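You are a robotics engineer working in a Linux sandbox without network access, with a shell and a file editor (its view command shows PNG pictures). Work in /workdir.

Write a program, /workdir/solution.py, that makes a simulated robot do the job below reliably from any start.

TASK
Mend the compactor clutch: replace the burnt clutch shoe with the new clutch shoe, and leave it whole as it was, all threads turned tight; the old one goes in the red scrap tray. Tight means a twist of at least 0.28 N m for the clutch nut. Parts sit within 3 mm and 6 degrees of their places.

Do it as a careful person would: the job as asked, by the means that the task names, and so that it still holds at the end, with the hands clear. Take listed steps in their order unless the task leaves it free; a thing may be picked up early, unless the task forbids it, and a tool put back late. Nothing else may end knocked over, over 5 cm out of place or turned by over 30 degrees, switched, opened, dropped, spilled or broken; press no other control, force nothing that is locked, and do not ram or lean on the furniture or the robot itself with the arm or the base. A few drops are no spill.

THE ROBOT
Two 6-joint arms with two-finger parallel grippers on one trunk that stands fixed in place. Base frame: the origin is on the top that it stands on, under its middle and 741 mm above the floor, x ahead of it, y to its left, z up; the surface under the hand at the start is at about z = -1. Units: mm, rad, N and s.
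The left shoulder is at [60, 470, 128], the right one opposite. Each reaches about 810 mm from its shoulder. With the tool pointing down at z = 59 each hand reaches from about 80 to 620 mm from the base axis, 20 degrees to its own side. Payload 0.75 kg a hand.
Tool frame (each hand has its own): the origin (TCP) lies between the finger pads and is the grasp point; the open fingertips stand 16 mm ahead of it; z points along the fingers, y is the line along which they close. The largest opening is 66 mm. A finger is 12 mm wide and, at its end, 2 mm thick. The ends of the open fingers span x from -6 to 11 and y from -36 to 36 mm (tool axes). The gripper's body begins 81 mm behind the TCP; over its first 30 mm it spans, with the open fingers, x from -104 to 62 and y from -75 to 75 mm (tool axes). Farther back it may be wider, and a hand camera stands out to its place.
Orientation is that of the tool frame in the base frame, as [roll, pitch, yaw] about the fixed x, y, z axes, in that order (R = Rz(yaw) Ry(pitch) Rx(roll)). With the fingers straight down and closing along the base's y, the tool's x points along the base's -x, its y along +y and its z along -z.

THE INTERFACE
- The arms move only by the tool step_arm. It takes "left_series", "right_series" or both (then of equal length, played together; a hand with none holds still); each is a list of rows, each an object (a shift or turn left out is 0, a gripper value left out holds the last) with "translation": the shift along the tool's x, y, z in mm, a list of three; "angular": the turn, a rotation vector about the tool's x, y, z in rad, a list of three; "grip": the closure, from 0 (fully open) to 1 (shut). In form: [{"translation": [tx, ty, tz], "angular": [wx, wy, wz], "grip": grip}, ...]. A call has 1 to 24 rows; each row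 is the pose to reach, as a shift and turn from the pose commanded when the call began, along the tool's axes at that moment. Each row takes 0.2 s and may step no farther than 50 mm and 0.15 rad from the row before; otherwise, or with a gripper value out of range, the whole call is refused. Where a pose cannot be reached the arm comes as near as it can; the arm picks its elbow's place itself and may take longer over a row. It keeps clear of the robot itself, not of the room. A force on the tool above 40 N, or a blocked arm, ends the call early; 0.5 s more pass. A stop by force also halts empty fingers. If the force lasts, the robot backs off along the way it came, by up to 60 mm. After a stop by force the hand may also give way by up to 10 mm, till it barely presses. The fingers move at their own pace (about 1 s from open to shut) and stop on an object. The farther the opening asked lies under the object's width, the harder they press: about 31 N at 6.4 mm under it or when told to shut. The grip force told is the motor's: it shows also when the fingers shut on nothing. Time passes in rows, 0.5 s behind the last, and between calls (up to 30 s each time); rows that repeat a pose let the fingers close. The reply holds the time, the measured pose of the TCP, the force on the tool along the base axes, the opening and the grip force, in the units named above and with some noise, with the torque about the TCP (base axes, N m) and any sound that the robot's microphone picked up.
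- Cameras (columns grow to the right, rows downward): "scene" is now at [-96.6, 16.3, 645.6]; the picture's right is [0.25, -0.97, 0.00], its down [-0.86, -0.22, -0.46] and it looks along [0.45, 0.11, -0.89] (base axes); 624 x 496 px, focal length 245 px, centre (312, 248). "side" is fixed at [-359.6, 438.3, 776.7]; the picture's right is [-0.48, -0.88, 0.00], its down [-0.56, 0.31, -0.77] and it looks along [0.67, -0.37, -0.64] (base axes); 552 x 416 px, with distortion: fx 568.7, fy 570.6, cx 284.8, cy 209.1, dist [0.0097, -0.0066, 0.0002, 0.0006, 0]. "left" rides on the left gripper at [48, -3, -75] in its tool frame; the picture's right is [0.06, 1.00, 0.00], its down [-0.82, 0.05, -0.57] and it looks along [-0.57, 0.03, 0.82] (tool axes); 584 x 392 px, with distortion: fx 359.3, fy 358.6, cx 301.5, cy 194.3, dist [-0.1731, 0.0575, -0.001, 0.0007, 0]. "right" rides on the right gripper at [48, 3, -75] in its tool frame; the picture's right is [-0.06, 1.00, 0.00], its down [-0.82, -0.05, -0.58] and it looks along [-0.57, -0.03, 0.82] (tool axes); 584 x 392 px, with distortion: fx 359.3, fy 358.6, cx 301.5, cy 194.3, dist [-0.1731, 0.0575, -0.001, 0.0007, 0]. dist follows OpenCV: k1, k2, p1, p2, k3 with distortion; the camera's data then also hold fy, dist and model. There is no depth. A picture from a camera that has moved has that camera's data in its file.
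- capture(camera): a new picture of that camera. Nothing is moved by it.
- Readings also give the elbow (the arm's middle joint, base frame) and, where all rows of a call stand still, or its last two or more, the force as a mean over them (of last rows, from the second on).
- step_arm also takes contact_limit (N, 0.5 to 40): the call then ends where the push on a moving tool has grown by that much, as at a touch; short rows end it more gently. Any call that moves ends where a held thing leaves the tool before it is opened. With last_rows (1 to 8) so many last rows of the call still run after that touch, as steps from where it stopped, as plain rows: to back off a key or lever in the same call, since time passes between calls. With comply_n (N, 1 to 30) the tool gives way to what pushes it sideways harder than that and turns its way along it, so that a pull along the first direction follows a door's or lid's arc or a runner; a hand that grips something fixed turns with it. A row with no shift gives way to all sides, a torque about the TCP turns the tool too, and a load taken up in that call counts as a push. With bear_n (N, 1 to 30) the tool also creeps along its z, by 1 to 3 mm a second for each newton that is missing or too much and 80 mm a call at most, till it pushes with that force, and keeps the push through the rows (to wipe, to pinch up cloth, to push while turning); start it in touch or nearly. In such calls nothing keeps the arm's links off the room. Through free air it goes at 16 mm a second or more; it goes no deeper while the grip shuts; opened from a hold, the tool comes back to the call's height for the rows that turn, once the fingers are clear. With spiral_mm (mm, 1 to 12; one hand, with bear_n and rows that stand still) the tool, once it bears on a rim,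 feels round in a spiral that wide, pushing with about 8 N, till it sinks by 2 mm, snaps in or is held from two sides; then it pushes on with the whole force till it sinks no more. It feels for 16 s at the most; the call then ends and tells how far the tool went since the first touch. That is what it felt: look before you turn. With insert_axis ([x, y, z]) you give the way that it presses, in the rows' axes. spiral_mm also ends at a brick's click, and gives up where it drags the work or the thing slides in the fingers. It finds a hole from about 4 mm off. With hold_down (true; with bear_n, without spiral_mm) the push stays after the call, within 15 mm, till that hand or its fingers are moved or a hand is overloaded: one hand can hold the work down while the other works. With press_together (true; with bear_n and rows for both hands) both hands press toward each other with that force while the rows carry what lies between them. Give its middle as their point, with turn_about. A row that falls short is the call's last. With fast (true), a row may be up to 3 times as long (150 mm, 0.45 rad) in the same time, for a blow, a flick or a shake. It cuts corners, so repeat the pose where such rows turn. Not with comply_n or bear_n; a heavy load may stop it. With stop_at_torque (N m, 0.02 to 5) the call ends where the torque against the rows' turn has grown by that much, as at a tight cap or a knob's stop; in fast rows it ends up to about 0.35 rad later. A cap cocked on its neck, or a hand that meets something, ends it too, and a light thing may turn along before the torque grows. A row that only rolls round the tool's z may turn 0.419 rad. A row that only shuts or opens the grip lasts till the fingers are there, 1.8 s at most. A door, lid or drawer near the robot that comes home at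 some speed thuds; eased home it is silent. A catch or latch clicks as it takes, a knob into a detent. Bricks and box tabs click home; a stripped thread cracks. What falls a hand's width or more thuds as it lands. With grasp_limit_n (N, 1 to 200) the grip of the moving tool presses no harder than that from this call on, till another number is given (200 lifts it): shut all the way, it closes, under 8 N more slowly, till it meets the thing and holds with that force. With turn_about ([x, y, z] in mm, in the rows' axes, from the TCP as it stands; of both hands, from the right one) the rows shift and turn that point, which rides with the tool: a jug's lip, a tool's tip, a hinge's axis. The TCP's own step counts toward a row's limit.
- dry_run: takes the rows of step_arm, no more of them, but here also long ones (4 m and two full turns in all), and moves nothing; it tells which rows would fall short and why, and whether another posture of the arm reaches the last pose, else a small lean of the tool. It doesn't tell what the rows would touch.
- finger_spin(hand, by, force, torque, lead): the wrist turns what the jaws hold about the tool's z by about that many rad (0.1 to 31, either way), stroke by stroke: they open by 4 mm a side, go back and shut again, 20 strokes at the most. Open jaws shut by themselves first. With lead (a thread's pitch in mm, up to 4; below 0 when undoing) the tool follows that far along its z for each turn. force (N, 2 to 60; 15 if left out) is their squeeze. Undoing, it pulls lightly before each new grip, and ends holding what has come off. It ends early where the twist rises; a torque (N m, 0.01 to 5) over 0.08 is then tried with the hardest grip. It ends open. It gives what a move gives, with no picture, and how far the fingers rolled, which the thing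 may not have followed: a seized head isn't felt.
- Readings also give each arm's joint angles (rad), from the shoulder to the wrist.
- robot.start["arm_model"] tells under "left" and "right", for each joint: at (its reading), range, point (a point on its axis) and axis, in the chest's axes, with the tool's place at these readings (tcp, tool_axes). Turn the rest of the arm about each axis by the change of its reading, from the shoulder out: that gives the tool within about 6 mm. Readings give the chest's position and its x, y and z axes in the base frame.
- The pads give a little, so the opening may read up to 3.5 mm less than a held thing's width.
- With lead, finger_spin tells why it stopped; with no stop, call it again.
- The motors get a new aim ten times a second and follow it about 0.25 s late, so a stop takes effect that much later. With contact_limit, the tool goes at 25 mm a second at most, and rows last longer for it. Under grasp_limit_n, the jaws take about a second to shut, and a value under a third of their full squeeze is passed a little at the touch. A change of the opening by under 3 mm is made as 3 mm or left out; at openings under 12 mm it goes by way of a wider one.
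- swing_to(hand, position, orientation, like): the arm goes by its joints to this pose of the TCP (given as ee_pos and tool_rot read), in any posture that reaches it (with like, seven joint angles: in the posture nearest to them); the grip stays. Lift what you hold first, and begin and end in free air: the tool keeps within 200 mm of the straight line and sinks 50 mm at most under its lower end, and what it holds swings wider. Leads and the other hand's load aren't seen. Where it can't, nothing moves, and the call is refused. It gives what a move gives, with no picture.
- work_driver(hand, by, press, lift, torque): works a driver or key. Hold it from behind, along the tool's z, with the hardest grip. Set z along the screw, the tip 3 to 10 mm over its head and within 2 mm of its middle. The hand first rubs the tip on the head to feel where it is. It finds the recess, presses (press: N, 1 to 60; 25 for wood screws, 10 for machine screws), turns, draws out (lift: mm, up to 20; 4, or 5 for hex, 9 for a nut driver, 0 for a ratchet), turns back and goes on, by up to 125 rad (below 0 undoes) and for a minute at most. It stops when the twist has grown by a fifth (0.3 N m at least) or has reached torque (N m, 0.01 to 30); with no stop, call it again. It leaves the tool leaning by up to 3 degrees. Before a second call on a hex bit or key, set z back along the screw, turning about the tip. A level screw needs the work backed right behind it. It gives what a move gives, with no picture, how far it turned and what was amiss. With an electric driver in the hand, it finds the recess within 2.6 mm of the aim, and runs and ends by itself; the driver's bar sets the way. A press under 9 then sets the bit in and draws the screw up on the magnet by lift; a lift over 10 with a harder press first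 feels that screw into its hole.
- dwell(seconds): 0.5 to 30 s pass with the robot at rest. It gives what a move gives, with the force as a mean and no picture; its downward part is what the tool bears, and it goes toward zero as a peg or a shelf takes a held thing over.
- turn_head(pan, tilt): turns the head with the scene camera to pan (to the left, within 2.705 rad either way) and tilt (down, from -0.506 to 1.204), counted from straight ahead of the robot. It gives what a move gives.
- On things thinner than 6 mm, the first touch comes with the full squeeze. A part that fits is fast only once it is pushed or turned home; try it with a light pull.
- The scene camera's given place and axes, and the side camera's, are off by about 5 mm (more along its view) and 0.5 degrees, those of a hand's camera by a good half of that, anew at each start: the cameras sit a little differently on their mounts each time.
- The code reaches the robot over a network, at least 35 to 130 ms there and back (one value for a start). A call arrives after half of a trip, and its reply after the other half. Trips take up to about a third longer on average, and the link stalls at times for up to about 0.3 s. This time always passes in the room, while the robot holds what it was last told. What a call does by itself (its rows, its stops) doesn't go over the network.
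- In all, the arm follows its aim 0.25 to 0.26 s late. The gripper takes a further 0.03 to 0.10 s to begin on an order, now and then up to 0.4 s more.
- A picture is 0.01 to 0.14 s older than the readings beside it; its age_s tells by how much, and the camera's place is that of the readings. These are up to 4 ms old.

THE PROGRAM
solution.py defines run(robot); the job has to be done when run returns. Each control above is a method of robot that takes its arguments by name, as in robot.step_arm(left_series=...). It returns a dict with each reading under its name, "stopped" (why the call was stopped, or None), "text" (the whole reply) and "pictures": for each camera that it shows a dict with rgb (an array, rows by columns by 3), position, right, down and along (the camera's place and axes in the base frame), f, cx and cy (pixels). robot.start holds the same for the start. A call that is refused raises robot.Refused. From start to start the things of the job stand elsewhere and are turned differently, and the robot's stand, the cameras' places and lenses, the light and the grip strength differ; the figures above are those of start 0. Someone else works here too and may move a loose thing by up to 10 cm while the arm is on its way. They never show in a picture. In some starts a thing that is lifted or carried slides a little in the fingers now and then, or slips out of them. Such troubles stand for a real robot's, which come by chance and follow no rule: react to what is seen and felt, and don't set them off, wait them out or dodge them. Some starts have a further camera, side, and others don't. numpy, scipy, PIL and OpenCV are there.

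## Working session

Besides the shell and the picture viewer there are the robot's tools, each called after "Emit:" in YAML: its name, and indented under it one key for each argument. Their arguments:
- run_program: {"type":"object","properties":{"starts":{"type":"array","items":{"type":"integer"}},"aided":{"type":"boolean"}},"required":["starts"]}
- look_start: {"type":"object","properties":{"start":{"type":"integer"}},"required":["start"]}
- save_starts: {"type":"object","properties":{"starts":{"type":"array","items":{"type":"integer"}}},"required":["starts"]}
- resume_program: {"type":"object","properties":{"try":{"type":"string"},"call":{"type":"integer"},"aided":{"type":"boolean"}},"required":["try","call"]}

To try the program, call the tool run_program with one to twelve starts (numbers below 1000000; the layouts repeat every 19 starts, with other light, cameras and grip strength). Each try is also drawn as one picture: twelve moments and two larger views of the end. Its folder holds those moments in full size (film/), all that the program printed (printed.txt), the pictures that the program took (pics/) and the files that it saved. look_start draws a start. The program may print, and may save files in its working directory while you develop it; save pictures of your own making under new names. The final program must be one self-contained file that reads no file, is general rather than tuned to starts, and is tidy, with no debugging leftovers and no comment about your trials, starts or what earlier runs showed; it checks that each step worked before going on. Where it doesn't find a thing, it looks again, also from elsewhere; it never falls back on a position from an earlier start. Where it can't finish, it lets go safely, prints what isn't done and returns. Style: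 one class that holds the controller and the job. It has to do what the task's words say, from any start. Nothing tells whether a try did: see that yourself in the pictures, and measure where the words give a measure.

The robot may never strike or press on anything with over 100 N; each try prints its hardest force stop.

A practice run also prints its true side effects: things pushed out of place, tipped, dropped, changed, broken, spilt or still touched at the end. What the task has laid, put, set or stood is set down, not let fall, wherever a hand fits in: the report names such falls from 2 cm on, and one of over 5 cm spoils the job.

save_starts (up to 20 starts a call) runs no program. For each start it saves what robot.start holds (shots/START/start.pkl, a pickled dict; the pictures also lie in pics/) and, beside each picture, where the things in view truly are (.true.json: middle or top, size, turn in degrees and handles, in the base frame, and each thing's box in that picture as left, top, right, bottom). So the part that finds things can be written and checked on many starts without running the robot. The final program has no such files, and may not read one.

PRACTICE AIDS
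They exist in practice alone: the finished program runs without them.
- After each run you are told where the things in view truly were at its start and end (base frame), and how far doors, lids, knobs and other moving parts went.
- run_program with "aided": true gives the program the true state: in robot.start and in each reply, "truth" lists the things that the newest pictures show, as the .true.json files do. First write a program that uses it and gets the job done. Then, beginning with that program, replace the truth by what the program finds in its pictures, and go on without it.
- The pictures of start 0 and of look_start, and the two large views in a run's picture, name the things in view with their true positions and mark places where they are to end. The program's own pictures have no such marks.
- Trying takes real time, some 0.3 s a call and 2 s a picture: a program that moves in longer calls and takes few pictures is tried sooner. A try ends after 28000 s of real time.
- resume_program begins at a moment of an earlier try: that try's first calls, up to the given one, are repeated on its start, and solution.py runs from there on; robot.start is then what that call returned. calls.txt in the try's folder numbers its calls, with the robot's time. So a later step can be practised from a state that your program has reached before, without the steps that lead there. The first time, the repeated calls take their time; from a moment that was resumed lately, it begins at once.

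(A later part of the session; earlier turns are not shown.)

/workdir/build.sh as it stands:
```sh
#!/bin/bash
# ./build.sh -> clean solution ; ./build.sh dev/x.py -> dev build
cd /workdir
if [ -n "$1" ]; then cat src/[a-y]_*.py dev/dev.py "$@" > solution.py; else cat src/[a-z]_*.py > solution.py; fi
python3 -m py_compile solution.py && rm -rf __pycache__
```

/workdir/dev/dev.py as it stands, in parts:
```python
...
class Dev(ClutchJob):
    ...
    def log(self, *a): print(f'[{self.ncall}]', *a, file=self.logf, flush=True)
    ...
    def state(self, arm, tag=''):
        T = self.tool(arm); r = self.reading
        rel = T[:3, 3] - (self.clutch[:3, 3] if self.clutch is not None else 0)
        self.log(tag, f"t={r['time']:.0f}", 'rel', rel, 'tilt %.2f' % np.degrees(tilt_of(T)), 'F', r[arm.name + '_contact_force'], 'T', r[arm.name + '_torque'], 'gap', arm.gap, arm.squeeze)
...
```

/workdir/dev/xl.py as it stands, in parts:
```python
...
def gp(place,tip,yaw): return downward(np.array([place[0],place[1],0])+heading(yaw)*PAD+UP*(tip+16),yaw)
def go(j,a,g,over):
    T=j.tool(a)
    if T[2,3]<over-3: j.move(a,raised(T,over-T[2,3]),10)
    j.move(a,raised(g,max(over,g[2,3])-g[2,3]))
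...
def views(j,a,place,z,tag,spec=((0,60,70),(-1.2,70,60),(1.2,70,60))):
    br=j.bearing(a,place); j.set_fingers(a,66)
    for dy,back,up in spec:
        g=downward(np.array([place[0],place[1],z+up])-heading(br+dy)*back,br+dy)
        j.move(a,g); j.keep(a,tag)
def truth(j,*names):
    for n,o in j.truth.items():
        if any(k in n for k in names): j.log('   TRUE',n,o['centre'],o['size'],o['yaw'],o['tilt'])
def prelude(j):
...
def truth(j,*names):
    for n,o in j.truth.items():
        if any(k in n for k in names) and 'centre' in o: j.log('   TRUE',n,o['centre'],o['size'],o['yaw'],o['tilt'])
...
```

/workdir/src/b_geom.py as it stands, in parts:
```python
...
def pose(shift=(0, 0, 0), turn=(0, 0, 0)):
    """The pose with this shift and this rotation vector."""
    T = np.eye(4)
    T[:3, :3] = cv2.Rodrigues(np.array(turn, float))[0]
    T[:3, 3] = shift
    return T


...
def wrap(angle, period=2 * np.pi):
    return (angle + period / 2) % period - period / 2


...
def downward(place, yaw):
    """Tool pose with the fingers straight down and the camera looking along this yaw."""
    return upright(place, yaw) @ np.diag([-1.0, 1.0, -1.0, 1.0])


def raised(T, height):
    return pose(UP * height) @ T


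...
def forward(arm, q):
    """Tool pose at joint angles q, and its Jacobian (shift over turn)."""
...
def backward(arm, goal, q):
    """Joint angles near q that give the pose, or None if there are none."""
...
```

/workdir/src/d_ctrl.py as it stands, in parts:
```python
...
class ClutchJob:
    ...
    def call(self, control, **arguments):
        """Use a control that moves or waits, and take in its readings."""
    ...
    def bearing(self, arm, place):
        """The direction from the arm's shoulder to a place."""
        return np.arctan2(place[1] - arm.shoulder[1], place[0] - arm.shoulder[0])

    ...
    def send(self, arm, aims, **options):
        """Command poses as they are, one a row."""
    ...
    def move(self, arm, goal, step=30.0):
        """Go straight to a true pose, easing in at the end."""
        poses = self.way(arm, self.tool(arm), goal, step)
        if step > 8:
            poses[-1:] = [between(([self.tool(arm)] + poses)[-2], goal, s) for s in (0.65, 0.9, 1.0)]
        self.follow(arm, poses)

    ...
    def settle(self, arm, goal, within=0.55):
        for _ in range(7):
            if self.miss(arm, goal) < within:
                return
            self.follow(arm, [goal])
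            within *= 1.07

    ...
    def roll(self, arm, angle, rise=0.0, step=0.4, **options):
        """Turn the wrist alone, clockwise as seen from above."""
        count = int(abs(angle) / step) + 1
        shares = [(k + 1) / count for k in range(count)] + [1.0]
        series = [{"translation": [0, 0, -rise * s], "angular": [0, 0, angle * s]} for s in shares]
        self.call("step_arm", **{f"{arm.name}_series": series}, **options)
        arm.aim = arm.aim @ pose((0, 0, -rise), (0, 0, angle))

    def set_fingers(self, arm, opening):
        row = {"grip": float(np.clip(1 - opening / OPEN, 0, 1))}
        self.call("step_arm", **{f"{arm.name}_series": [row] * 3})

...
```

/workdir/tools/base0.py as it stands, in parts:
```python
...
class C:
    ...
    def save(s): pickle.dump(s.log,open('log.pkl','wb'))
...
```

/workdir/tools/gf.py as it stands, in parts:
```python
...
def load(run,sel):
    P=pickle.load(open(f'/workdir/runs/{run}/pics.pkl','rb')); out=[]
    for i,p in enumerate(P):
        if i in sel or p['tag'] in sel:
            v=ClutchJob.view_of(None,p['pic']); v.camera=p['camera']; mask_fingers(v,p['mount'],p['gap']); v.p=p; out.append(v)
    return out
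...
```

View /workdir/view/a.png

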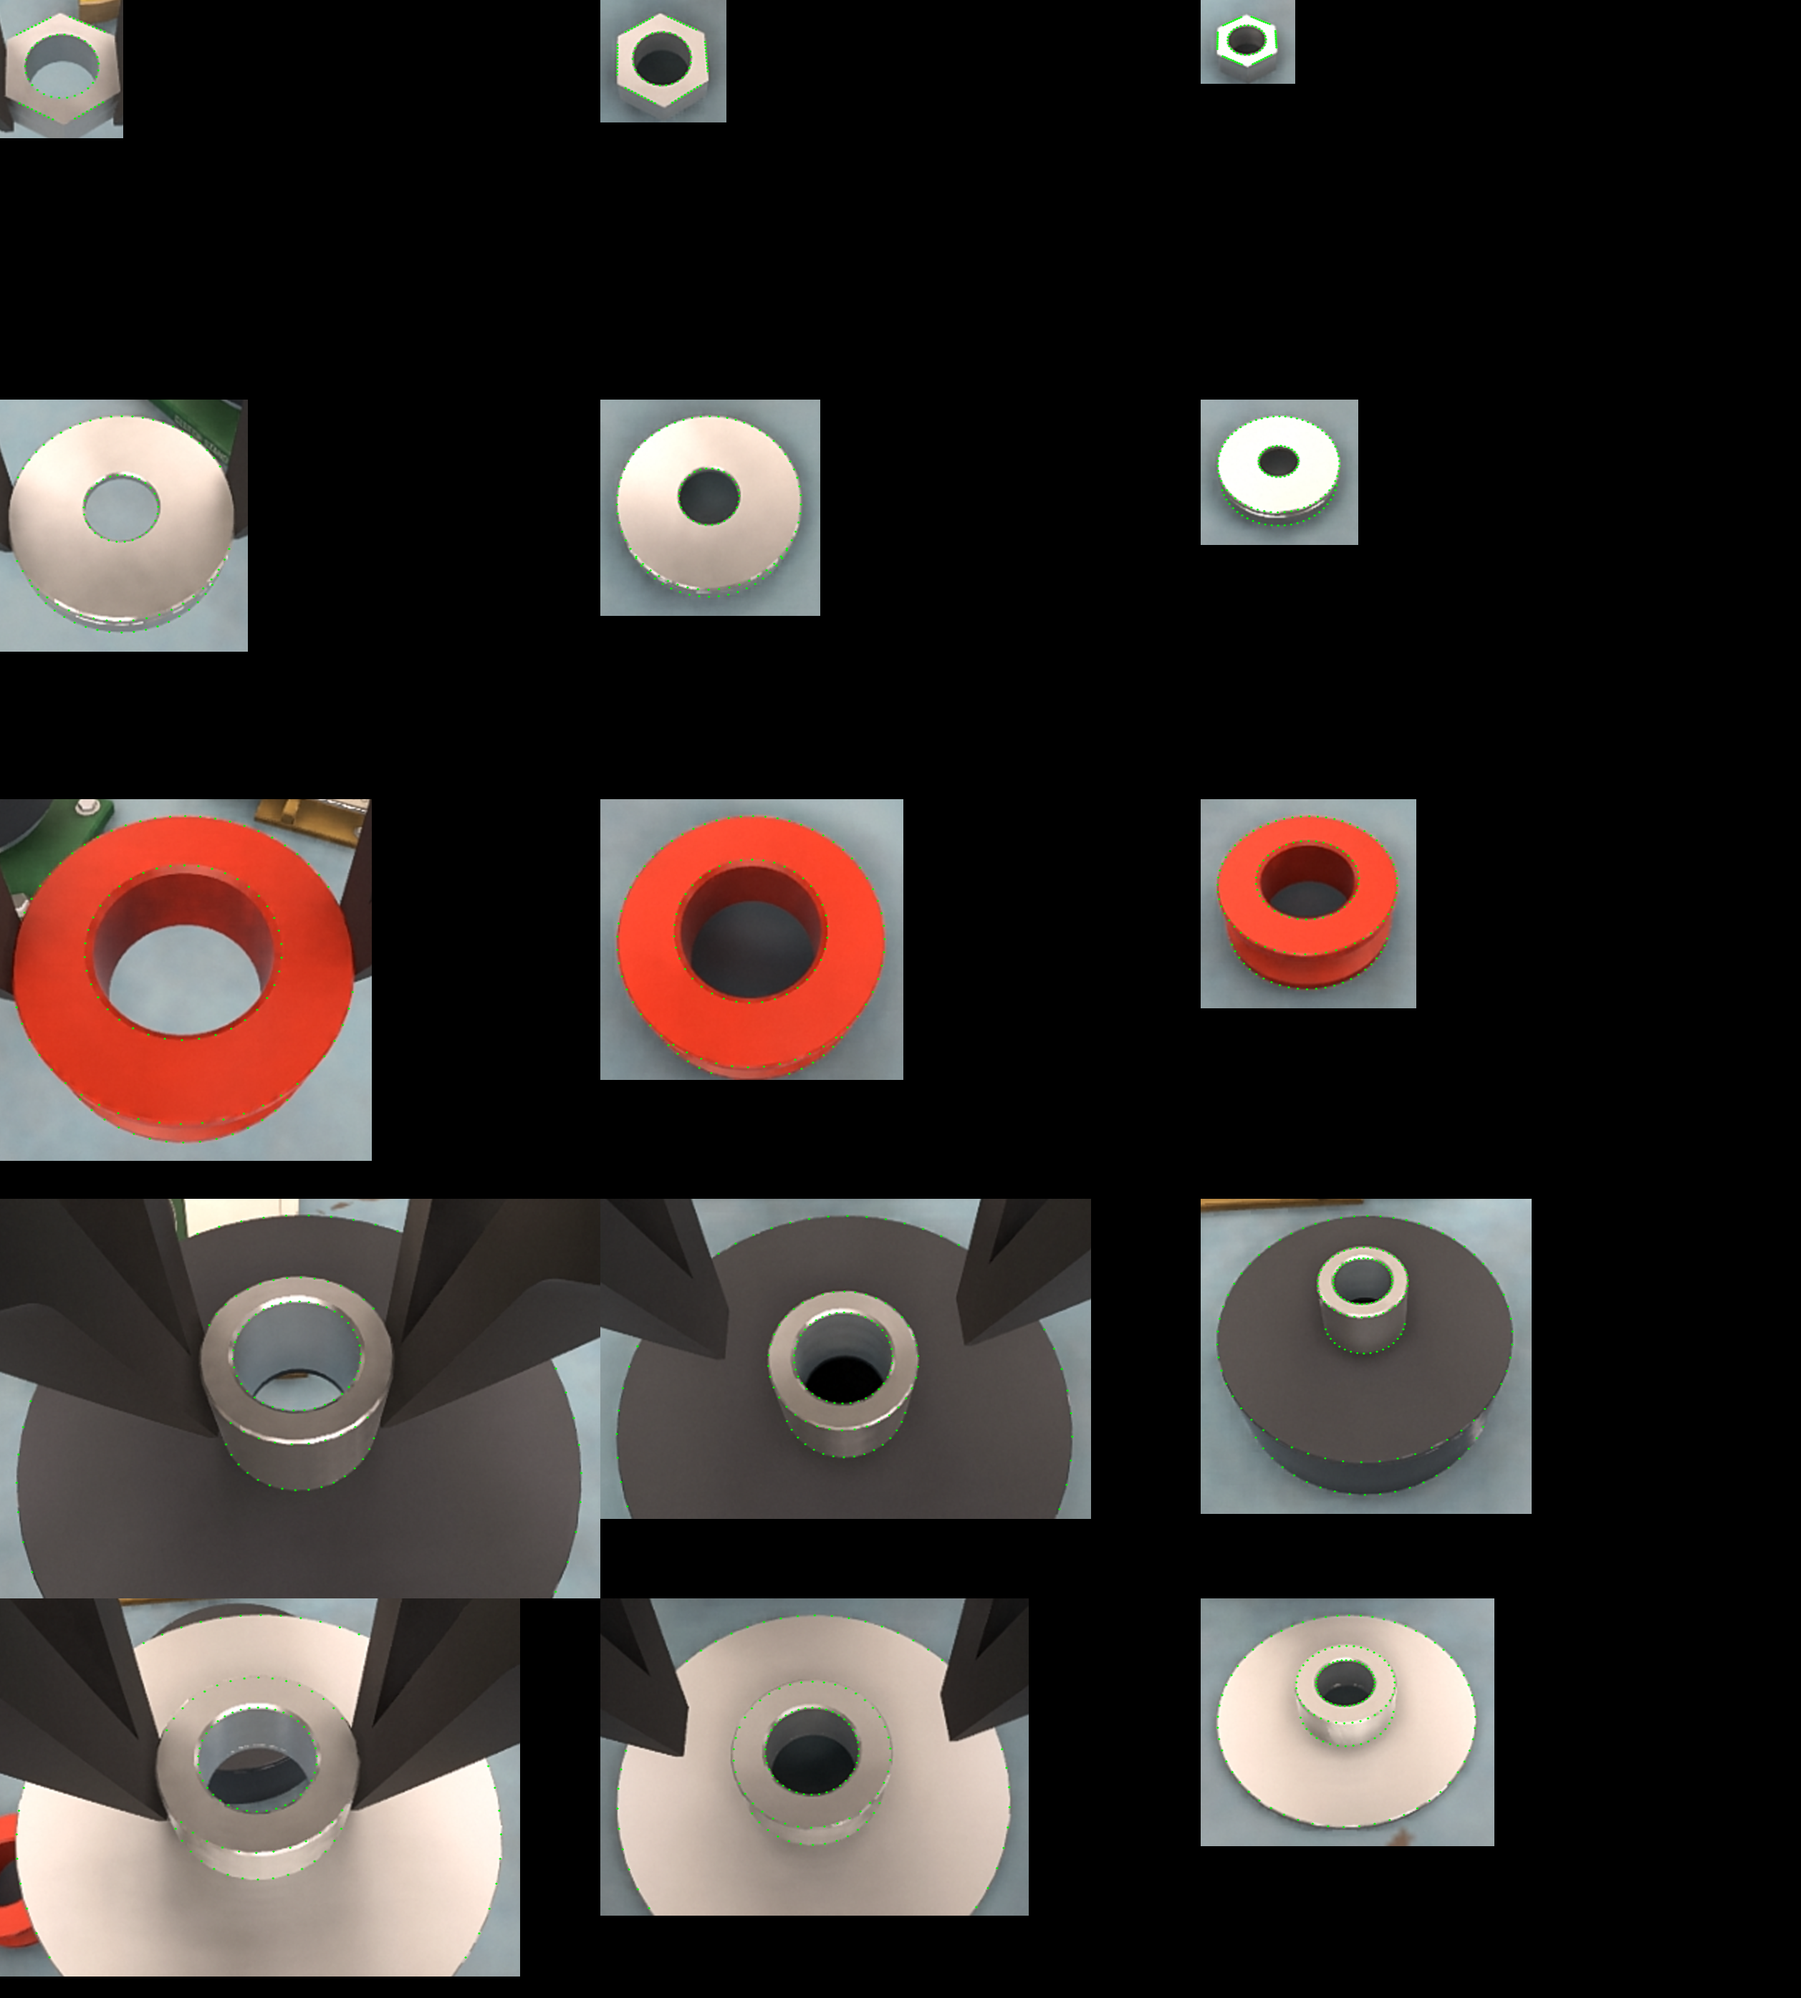

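```bash
cd /workdir
cat > dev/x5.py <<'EOF'
def run(robot):
    j=Dev(robot)
    for a in j.arms: j.move(a,downward([300,a.shoulder[1]*.95,300],0))
    j.call('turn_head',pan=0.0,tilt=1.1)
    r=j.robot.capture(camera='scene')
    pickle.dump(dict(pic=r['pictures']['scene'],truth=j.truth,side='side' in robot.start['pictures']),open('scene.pkl','wb'))
EOF
./build.sh dev/x5.py
```

```text
(no output)
```

Emit:
run_program:
  starts: [19,20,21,22,23,24,25,26,27,28]
  aided: true

```text
start 19: the program ran to its end; ended at 8 s after 4 calls; force stops 0; side effects: none; picture: runs/018_start19/film.png
truly, at the start (base frame, mm): clutch shoe middle [263.0, -234.0, 9.0], turned 38.0 degrees; clutch drum middle [315.0, 45.0, 78.0], turned -76.0 degrees; belt sheave middle [315.0, 45.0, 96.0], turned -76.0 degrees; cup washer middle [315.0, 45.0, 112.0], turned -76.0 degrees; clutch nut middle [315.0, 45.0, 122.0], turned 52.0 degrees; red scrap tray top [319.0, 356.0, 3.0], turned -72.0 degrees; scrap tray middle [319.0, 356.0, 17.0], turned -72.0 degrees; spanner middle [473.0, -147.0, 18.0], turned -75.0 degrees; leaflet middle [620.0, 23.0, 132.0], turned -70.0 degrees
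truly, at the end (base frame, mm): clutch shoe middle [263.0, -234.0, 9.0], turned 38.0 degrees; clutch drum middle [315.0, 45.0, 78.0], turned -76.0 degrees; belt sheave middle [315.0, 45.0, 96.0], turned -76.0 degrees; cup washer middle [315.0, 45.0, 112.0], turned -76.0 degrees; clutch nut middle [315.0, 45.0, 122.0], turned 52.0 degrees; red scrap tray top [319.0, 356.0, 3.0], turned -72.0 degrees; scrap tray middle [319.0, 356.0, 17.0], turned -72.0 degrees; spanner middle [473.0, -147.0, 18.0], turned -75.0 degrees

start 20: the program ran to its end; ended at 8 s after 4 calls; force stops 0; side effects: none; picture: runs/018_start20/film.png
truly, at the start (base frame, mm): clutch shoe middle [252.0, 15.0, 0.0], turned -62.0 degrees; clutch drum middle [325.0, -87.0, 69.0], turned -75.0 degrees; belt sheave middle [325.0, -87.0, 87.0], turned -75.0 degrees; cup washer middle [325.0, -87.0, 103.0], turned -75.0 degrees; clutch nut middle [325.0, -87.0, 112.0], turned -75.0 degrees; red scrap tray top [325.0, 224.0, -6.0], turned -71.0 degrees; scrap tray middle [325.0, 224.0, 8.0], turned -71.0 degrees; spanner middle [485.0, -277.0, 9.0], turned -75.0 degrees; leaflet middle [591.0, -104.0, 123.0], turned -77.0 degrees
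truly, at the end (base frame, mm): clutch shoe middle [252.0, 15.0, 0.0], turned -62.0 degrees; clutch drum middle [325.0, -87.0, 69.0], turned -75.0 degrees; belt sheave middle [325.0, -87.0, 87.0], turned -75.0 degrees; cup washer middle [325.0, -87.0, 103.0], turned -75.0 degrees; clutch nut middle [325.0, -87.0, 112.0], turned -75.0 degrees; red scrap tray top [325.0, 224.0, -6.0], turned -71.0 degrees; scrap tray middle [325.0, 224.0, 8.0], turned -71.0 degrees; spanner middle [485.0, -277.0, 9.0], turned -75.0 degrees

start 21: the program ran to its end; ended at 8 s after 4 calls; force stops 0; side effects: none; picture: runs/018_start21/film.png
truly, at the start (base frame, mm): clutch shoe middle [421.0, 5.0, 8.0], turned -23.0 degrees; clutch drum middle [372.0, -115.0, 77.0], turned -80.0 degrees; belt sheave middle [372.0, -115.0, 95.0], turned -80.0 degrees; cup washer middle [372.0, -115.0, 111.0], turned -80.0 degrees; clutch nut middle [372.0, -115.0, 120.0], turned -80.0 degrees; red scrap tray top [399.0, 194.0, 2.0], turned -76.0 degrees; scrap tray middle [399.0, 194.0, 16.0], turned -76.0 degrees; spanner middle [514.0, -318.0, 17.0], turned -80.0 degrees
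truly, at the end (base frame, mm): clutch shoe middle [421.0, 5.0, 8.0], turned -23.0 degrees; clutch drum middle [372.0, -115.0, 77.0], turned -80.0 degrees; belt sheave middle [372.0, -115.0, 95.0], turned -80.0 degrees; cup washer middle [372.0, -115.0, 111.0], turned -80.0 degrees; clutch nut middle [372.0, -115.0, 120.0], turned -80.0 degrees; red scrap tray top [399.0, 194.0, 2.0], turned -76.0 degrees; spanner middle [514.0, -318.0, 17.0], turned -80.0 degrees; scrap tray middle [399.0, 194.0, 16.0], turned -76.0 degrees

start 22: the program ran to its end; ended at 8 s after 4 calls; force stops 0; side effects: none; picture: runs/018_start22/film.png
truly, at the start (base frame, mm): clutch shoe middle [236.0, -73.0, 9.0], turned 154.0 degrees; clutch drum middle [336.0, -111.0, 78.0], turned -93.0 degrees; belt sheave middle [336.0, -111.0, 96.0], turned -93.0 degrees; cup washer middle [336.0, -111.0, 112.0], turned -93.0 degrees; clutch nut middle [336.0, -111.0, 123.0], turned 32.0 degrees; red scrap tray top [432.0, 184.0, 3.0], turned -89.0 degrees; scrap tray middle [432.0, 184.0, 17.0], turned -89.0 degrees; spanner middle [429.0, -342.0, 18.0], turned -93.0 degrees; leaflet middle [623.0, -250.0, 132.0], turned -96.0 degrees
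truly, at the end (base frame, mm): clutch shoe middle [236.0, -73.0, 9.0], turned 154.0 degrees; clutch drum middle [336.0, -111.0, 78.0], turned -93.0 degrees; belt sheave middle [336.0, -111.0, 96.0], turned -93.0 degrees; cup washer middle [336.0, -111.0, 112.0], turned -93.0 degrees; clutch nut middle [336.0, -111.0, 123.0], turned 32.0 degrees; red scrap tray top [432.0, 184.0, 3.0], turned -89.0 degrees; spanner middle [429.0, -342.0, 18.0], turned -93.0 degrees; scrap tray middle [432.0, 184.0, 17.0], turned -89.0 degrees; leaflet middle [623.0, -250.0, 132.0], turned -96.0 degrees

start 23: the program ran to its end; ended at 8 s after 4 calls; force stops 0; side effects: none; picture: runs/018_start23/film.png
truly, at the start (base frame, mm): clutch shoe middle [10.0, -127.0, 3.0], turned -130.0 degrees; clutch drum middle [295.0, -30.0, 72.0], turned -103.0 degrees; belt sheave middle [295.0, -30.0, 90.0], turned -103.0 degrees; cup washer middle [295.0, -30.0, 106.0], turned -103.0 degrees; clutch nut middle [295.0, -30.0, 117.0], turned 85.0 degrees; red scrap tray top [441.0, 244.0, -3.0], turned -99.0 degrees; scrap tray middle [441.0, 244.0, 10.0], turned -99.0 degrees; spanner middle [347.0, -273.0, 12.0], turned -103.0 degrees; leaflet middle [539.0, -158.0, 125.0], turned -103.0 degrees
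truly, at the end (base frame, mm): clutch shoe middle [10.0, -127.0, 3.0], turned -130.0 degrees; clutch drum middle [295.0, -30.0, 72.0], turned -103.0 degrees; belt sheave middle [295.0, -30.0, 90.0], turned -103.0 degrees; cup washer middle [295.0, -30.0, 106.0], turned -103.0 degrees; clutch nut middle [295.0, -30.0, 117.0], turned 85.0 degrees; red scrap tray top [441.0, 244.0, -3.0], turned -99.0 degrees; spanner middle [347.0, -273.0, 12.0], turned -103.0 degrees; scrap tray middle [441.0, 244.0, 10.0], turned -99.0 degrees; leaflet middle [539.0, -158.0, 125.0], turned -103.0 degrees

start 24: the program ran to its end; ended at 8 s after 4 calls; force stops 0; side effects: none; picture: runs/018_start24/film.png
truly, at the start (base frame, mm): clutch shoe middle [462.0, 39.0, 9.0], turned 75.0 degrees; clutch drum middle [361.0, -63.0, 78.0], turned -88.0 degrees; belt sheave middle [361.0, -63.0, 96.0], turned -88.0 degrees; cup washer middle [361.0, -63.0, 112.0], turned -88.0 degrees; clutch nut middle [361.0, -63.0, 123.0], turned 106.0 degrees; red scrap tray top [431.0, 239.0, 3.0], turned -84.0 degrees; scrap tray middle [431.0, 239.0, 16.0], turned -84.0 degrees; spanner middle [473.0, -284.0, 18.0], turned -88.0 degrees; leaflet middle [644.0, -123.0, 132.0], turned -93.0 degrees
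truly, at the end (base frame, mm): clutch shoe middle [462.0, 39.0, 9.0], turned 75.0 degrees; clutch drum middle [361.0, -63.0, 78.0], turned -88.0 degrees; belt sheave middle [361.0, -63.0, 96.0], turned -88.0 degrees; cup washer middle [361.0, -63.0, 112.0], turned -88.0 degrees; clutch nut middle [361.0, -63.0, 123.0], turned 106.0 degrees; red scrap tray top [431.0, 239.0, 3.0], turned -84.0 degrees; spanner middle [473.0, -284.0, 18.0], turned -88.0 degrees; scrap tray middle [431.0, 239.0, 16.0], turned -84.0 degrees

start 25: the program ran to its end; ended at 8 s after 4 calls; force stops 0; side effects: none; picture: runs/018_start25/film.png
truly, at the start (base frame, mm): clutch shoe middle [210.0, -254.0, 1.0], turned -20.0 degrees; clutch drum middle [266.0, -20.0, 70.0], turned -78.0 degrees; belt sheave middle [266.0, -20.0, 88.0], turned -78.0 degrees; cup washer middle [266.0, -20.0, 104.0], turned -78.0 degrees; clutch nut middle [266.0, -20.0, 116.0], turned -133.0 degrees; red scrap tray top [279.0, 290.0, -5.0], turned -74.0 degrees; spanner middle [417.0, -217.0, 10.0], turned -77.0 degrees; scrap tray middle [279.0, 290.0, 8.0], turned -74.0 degrees; leaflet middle [560.0, -8.0, 123.0], turned -73.0 degrees
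truly, at the end (base frame, mm): clutch shoe middle [210.0, -254.0, 1.0], turned -20.0 degrees; clutch drum middle [266.0, -20.0, 70.0], turned -78.0 degrees; belt sheave middle [266.0, -20.0, 88.0], turned -78.0 degrees; cup washer middle [266.0, -20.0, 104.0], turned -78.0 degrees; clutch nut middle [266.0, -20.0, 116.0], turned -133.0 degrees; red scrap tray top [279.0, 290.0, -5.0], turned -74.0 degrees; scrap tray middle [279.0, 290.0, 8.0], turned -74.0 degrees; spanner middle [417.0, -217.0, 10.0], turned -77.0 degrees

start 26: the program ran to its end; ended at 8 s after 4 calls; force stops 0; side effects: none; picture: runs/018_start26/film.png
truly, at the start (base frame, mm): clutch shoe middle [167.0, -228.0, 3.0], turned -109.0 degrees; clutch drum middle [251.0, -79.0, 72.0], turned -102.0 degrees; belt sheave middle [251.0, -79.0, 90.0], turned -102.0 degrees; cup washer middle [251.0, -79.0, 106.0], turned -102.0 degrees; clutch nut middle [251.0, -79.0, 118.0], turned 163.0 degrees; red scrap tray top [389.0, 199.0, -3.0], turned -98.0 degrees; spanner middle [309.0, -320.0, 12.0], turned -101.0 degrees; leaflet middle [526.0, -191.0, 126.0], turned -102.0 degrees; scrap tray middle [389.0, 199.0, 11.0], turned -98.0 degrees
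truly, at the end (base frame, mm): clutch shoe middle [167.0, -228.0, 3.0], turned -109.0 degrees; clutch drum middle [251.0, -79.0, 72.0], turned -102.0 degrees; belt sheave middle [251.0, -79.0, 90.0], turned -102.0 degrees; cup washer middle [251.0, -79.0, 106.0], turned -102.0 degrees; clutch nut middle [251.0, -79.0, 118.0], turned 163.0 degrees; red scrap tray top [389.0, 199.0, -3.0], turned -98.0 degrees; spanner middle [309.0, -320.0, 12.0], turned -101.0 degrees; scrap tray middle [389.0, 199.0, 11.0], turned -98.0 degrees; leaflet middle [526.0, -191.0, 126.0], turned -102.0 degrees

start 27: the program ran to its end; ended at 8 s after 4 calls; force stops 0; side effects: none; picture: runs/018_start27/film.png
truly, at the start (base frame, mm): clutch shoe middle [52.0, -192.0, 5.0], turned 58.0 degrees; clutch drum middle [274.0, -63.0, 74.0], turned -104.0 degrees; belt sheave middle [274.0, -63.0, 92.0], turned -104.0 degrees; cup washer middle [274.0, -63.0, 108.0], turned -104.0 degrees; clutch nut middle [274.0, -63.0, 117.0], turned -104.0 degrees; red scrap tray top [426.0, 207.0, -1.0], turned -100.0 degrees; spanner middle [320.0, -307.0, 14.0], turned -104.0 degrees; leaflet middle [527.0, -230.0, 128.0], turned -107.0 degrees; scrap tray middle [426.0, 207.0, 13.0], turned -100.0 degrees
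truly, at the end (base frame, mm): clutch shoe middle [52.0, -192.0, 5.0], turned 58.0 degrees; clutch drum middle [274.0, -63.0, 74.0], turned -104.0 degrees; belt sheave middle [274.0, -63.0, 92.0], turned -104.0 degrees; cup washer middle [274.0, -63.0, 108.0], turned -104.0 degrees; clutch nut middle [274.0, -63.0, 117.0], turned -104.0 degrees; red scrap tray top [426.0, 207.0, -1.0], turned -100.0 degrees; spanner middle [320.0, -307.0, 14.0], turned -104.0 degrees; leaflet middle [527.0, -230.0, 128.0], turned -107.0 degrees; scrap tray middle [426.0, 207.0, 13.0], turned -100.0 degrees

start 28: the program ran to its end; ended at 8 s after 4 calls; force stops 0; side effects: none; picture: runs/018_start28/film.png
truly, at the start (base frame, mm): clutch shoe middle [256.0, -199.0, 0.0], turned 50.0 degrees; clutch drum middle [242.0, -60.0, 69.0], turned -89.0 degrees; belt sheave middle [242.0, -60.0, 87.0], turned -89.0 degrees; cup washer middle [242.0, -60.0, 103.0], turned -89.0 degrees; clutch nut middle [242.0, -60.0, 114.0], turned -22.0 degrees; red scrap tray top [316.0, 241.0, -6.0], turned -85.0 degrees; spanner middle [351.0, -283.0, 9.0], turned -89.0 degrees; scrap tray middle [316.0, 241.0, 8.0], turned -85.0 degrees; leaflet middle [557.0, -75.0, 123.0], turned -86.0 degrees
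truly, at the end (base frame, mm): clutch shoe middle [256.0, -199.0, 0.0], turned 50.0 degrees; clutch drum middle [242.0, -60.0, 69.0], turned -89.0 degrees; belt sheave middle [242.0, -60.0, 87.0], turned -89.0 degrees; cup washer middle [242.0, -60.0, 103.0], turned -89.0 degrees; clutch nut middle [242.0, -60.0, 114.0], turned -22.0 degrees; red scrap tray top [316.0, 241.0, -6.0], turned -85.0 degrees; spanner middle [351.0, -283.0, 9.0], turned -89.0 degrees; scrap tray middle [316.0, 241.0, 8.0], turned -85.0 degrees
```

```bash
cd /workdir && python3 - <<'EOF'
import pickle,cv2,numpy as np,glob
ims=[]
for s in range(19,29):
    d=pickle.load(open(f'runs/018_start{s}/scene.pkl','rb')); p=d['pic']; print(s,d['side'],p['rgb'].shape,round(p['f']),np.round(p['position']),p.get('dist'))
    ims.append(cv2.resize(np.ascontiguousarray(p['rgb'][...,::-1]).astype(np.uint8),(500,397),interpolation=cv2.INTER_AREA))
ims=ims[:9]
cv2.imwrite('view/a.png',np.vstack([np.hstack(ims[i:i+3]) for i in (0,3,6)]))
EOF
```

```text
19 True (496, 624, 3) 264 [-95.  -0. 645.] None
20 True (496, 624, 3) 275 [-95.  -0. 645.] None
21 True (496, 624, 3) 233 [-95.   0. 645.] None
22 True (496, 624, 3) 272 [-95.   0. 645.] None
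23 True (496, 624, 3) 244 [-95.   0. 645.] None
24 True (496, 624, 3) 249 [-95.   0. 645.] None
25 True (496, 624, 3) 308 [-95.   0. 645.] None
26 True (496, 624, 3) 239 [-95.  -0. 645.] None
27 True (496, 624, 3) 304 [-95.   0. 645.] None
28 True (496, 624, 3) 258 [-95.  -0. 645.] None
```

View /workdir/view/a.png

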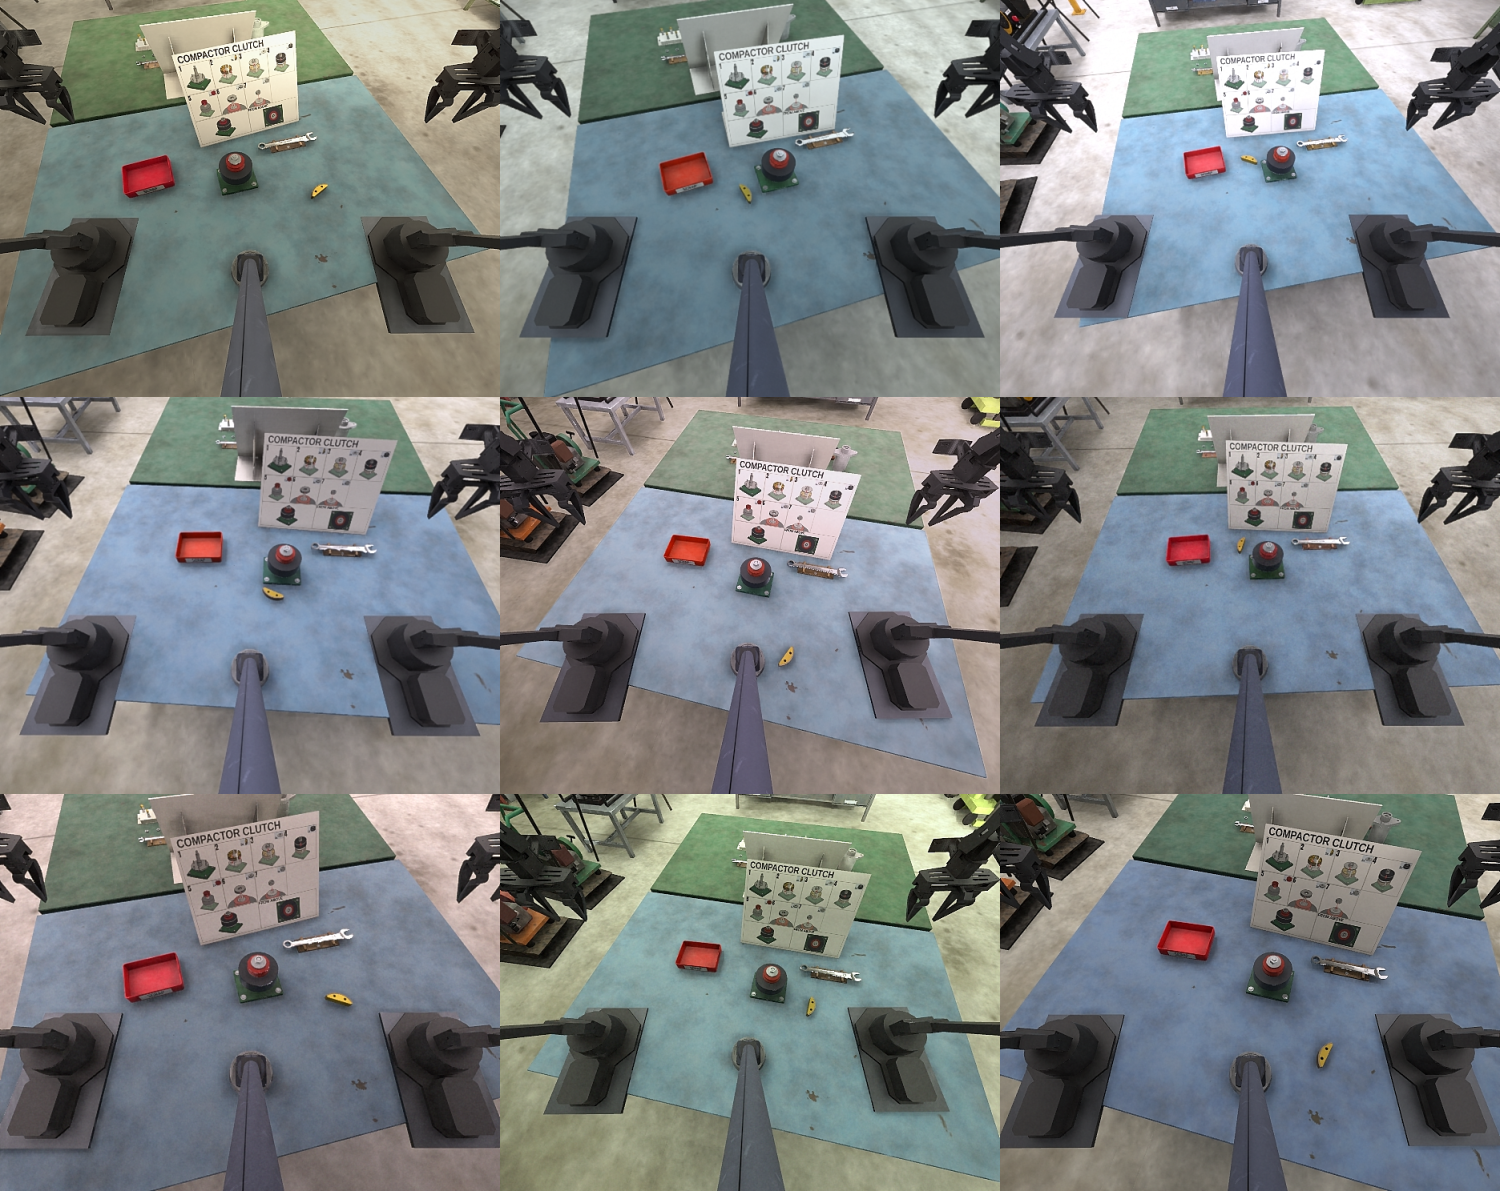

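```bash
cd /workdir
cat > dev/x5.py <<'EOF'
def run(robot):
    j=Dev(robot); a,b=prelude(j); C=j.clutch[:3,3]; br=j.bearing(a,C); z0=C[2]; rec=[]
    P=np.array(j.truth['scrap tray']['centre'])
    go(j,a,gp(P,z0+150,0),z0+200); views(j,a,P,z0+30,'tray',((0,130,150),(-1.2,110,130),(1.2,110,130),(0,60,120),(-2.2,110,130)))
    def note():
        T,J=forward(a,a.q); w=np.r_[a.force,np.array(j.reading[a.name+'_torque'])*1000]
        rec.append(np.r_[a.q-backward(a,a.aim,a.q),J.T@w/1000])
    go(j,a,gp(C,z0+150,br),z0+200); j.set_fingers(a,34)
    g=downward(C+[0,0,135.5],br+np.radians(j.truth['clutch nut']['yaw']+90)-br+0); y=br+wrap(np.radians(j.truth['clutch nut']['yaw']+90)-br,np.pi/3)
    g=downward(C+[0,0,136],y); j.move(a,raised(g,15)); j.move(a,g,3); j.settle(a,g); j.set_fingers(a,0); base=a.aim.copy(); rng=np.random.default_rng(0)
    for k in range(16):
        d=rng.uniform(-1,1,6)*[7,7,7,.03,.03,0]; j.send(a,[base@pose(d[:3],d[3:])]*2); note()
    j.send(a,[base]); 
    for k in range(40):
        j.roll(a,.15 if k<0 else .3,step=.1); j.state(a,'roll'); e=(backward(a,a.aim,a.q)-a.q)[5]; j.log(e)
        if e>.05 or a.q[5]+a.zero[5]>2.7: break
    for k in range(8):
        j.roll(a,.02); j.state(a,'roll'); note(); j.log(a.q[5],rec[-1][5],rec[-1][11])
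    j.roll(a,-.1); j.set_fingers(a,40); j.move(a,raised(g,60))
    rec=np.array(rec); np.save('rec.npy',rec)
    for k in range(6): j.log(k,np.polyfit(rec[:,k],rec[:,6+k],1),np.corrcoef(rec[:,k],rec[:,6+k])[0,1])
    r=j.call('step_arm',**{a.name+'_series':[{'translation':[-40*(k+1),0,0]} for k in range(8)]}); j.log(r['stopped'])
EOF
./build.sh dev/xl.py dev/x5.py
```

```text
(no output)
```

Emit:
run_program:
  starts: [14]
  aided: true

```text
start 14: the program crashed; ended at 135 s after 86 calls; force stops 0; side effects: cc nut is still touched; picture: runs/019_start14/film.png
truly, at the start (base frame, mm): clutch shoe middle [95.0, 37.0, 4.0], turned -110.0 degrees; clutch drum middle [252.0, 99.0, 73.0], turned -75.0 degrees; belt sheave middle [252.0, 99.0, 91.0], turned -75.0 degrees; cup washer middle [252.0, 99.0, 107.0], turned -75.0 degrees; clutch nut middle [252.0, 99.0, 116.0], turned -75.0 degrees; red scrap tray top [254.0, 410.0, -2.0], turned -71.0 degrees; scrap tray middle [254.0, 410.0, 11.0], turned -71.0 degrees; leaflet middle [533.0, 162.0, 127.0], turned -76.0 degrees
truly, at the end (base frame, mm): clutch shoe middle [95.0, 37.0, 4.0], turned -110.0 degrees; clutch drum middle [252.0, 99.0, 73.0], turned -75.0 degrees; belt sheave middle [252.0, 99.0, 91.0], turned -75.0 degrees; cup washer middle [252.0, 99.0, 107.0], turned -75.0 degrees; clutch nut middle [252.0, 99.0, 116.0], turned -75.0 degrees; red scrap tray top [254.0, 410.0, -2.0], turned -71.0 degrees; leaflet middle [533.0, 162.0, 127.0], turned -76.0 degrees; spanner middle [410.0, -92.0, 13.0], turned -75.0 degrees; scrap tray middle [254.0, 410.0, 11.0], turned -71.0 degrees
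Traceback (most recent call last):
  File "solution.py", line 769, in run
    j.roll(a,-.1); j.set_fingers(a,40); j.move(a,raised(g,60))
                                        ~~~~~~^^^^^^^^^^^^^^^^
  File "solution.py", line 514, in move
    self.follow(arm, poses)
    ~~~~~~~~~~~^^^^^^^^^^^^
  File "solution.py", line 468, in follow
    self.send(arm, [forward(arm, aim)[0] for aim in aims[first:first + 22]])
    ~~~~~~~~~^^^^^^^^^^^^^^^^^^^^^^^^^^^^^^^^^^^^^^^^^^^^^^^^^^^^^^^^^^^^^^^
  File "solution.py", line 488, in send
    raise Trouble(f"the {arm.name} arm stopped: {reply['stopped'] or 'it fell short'}")
<run_path>.Trouble: the left arm stopped: it fell short
```

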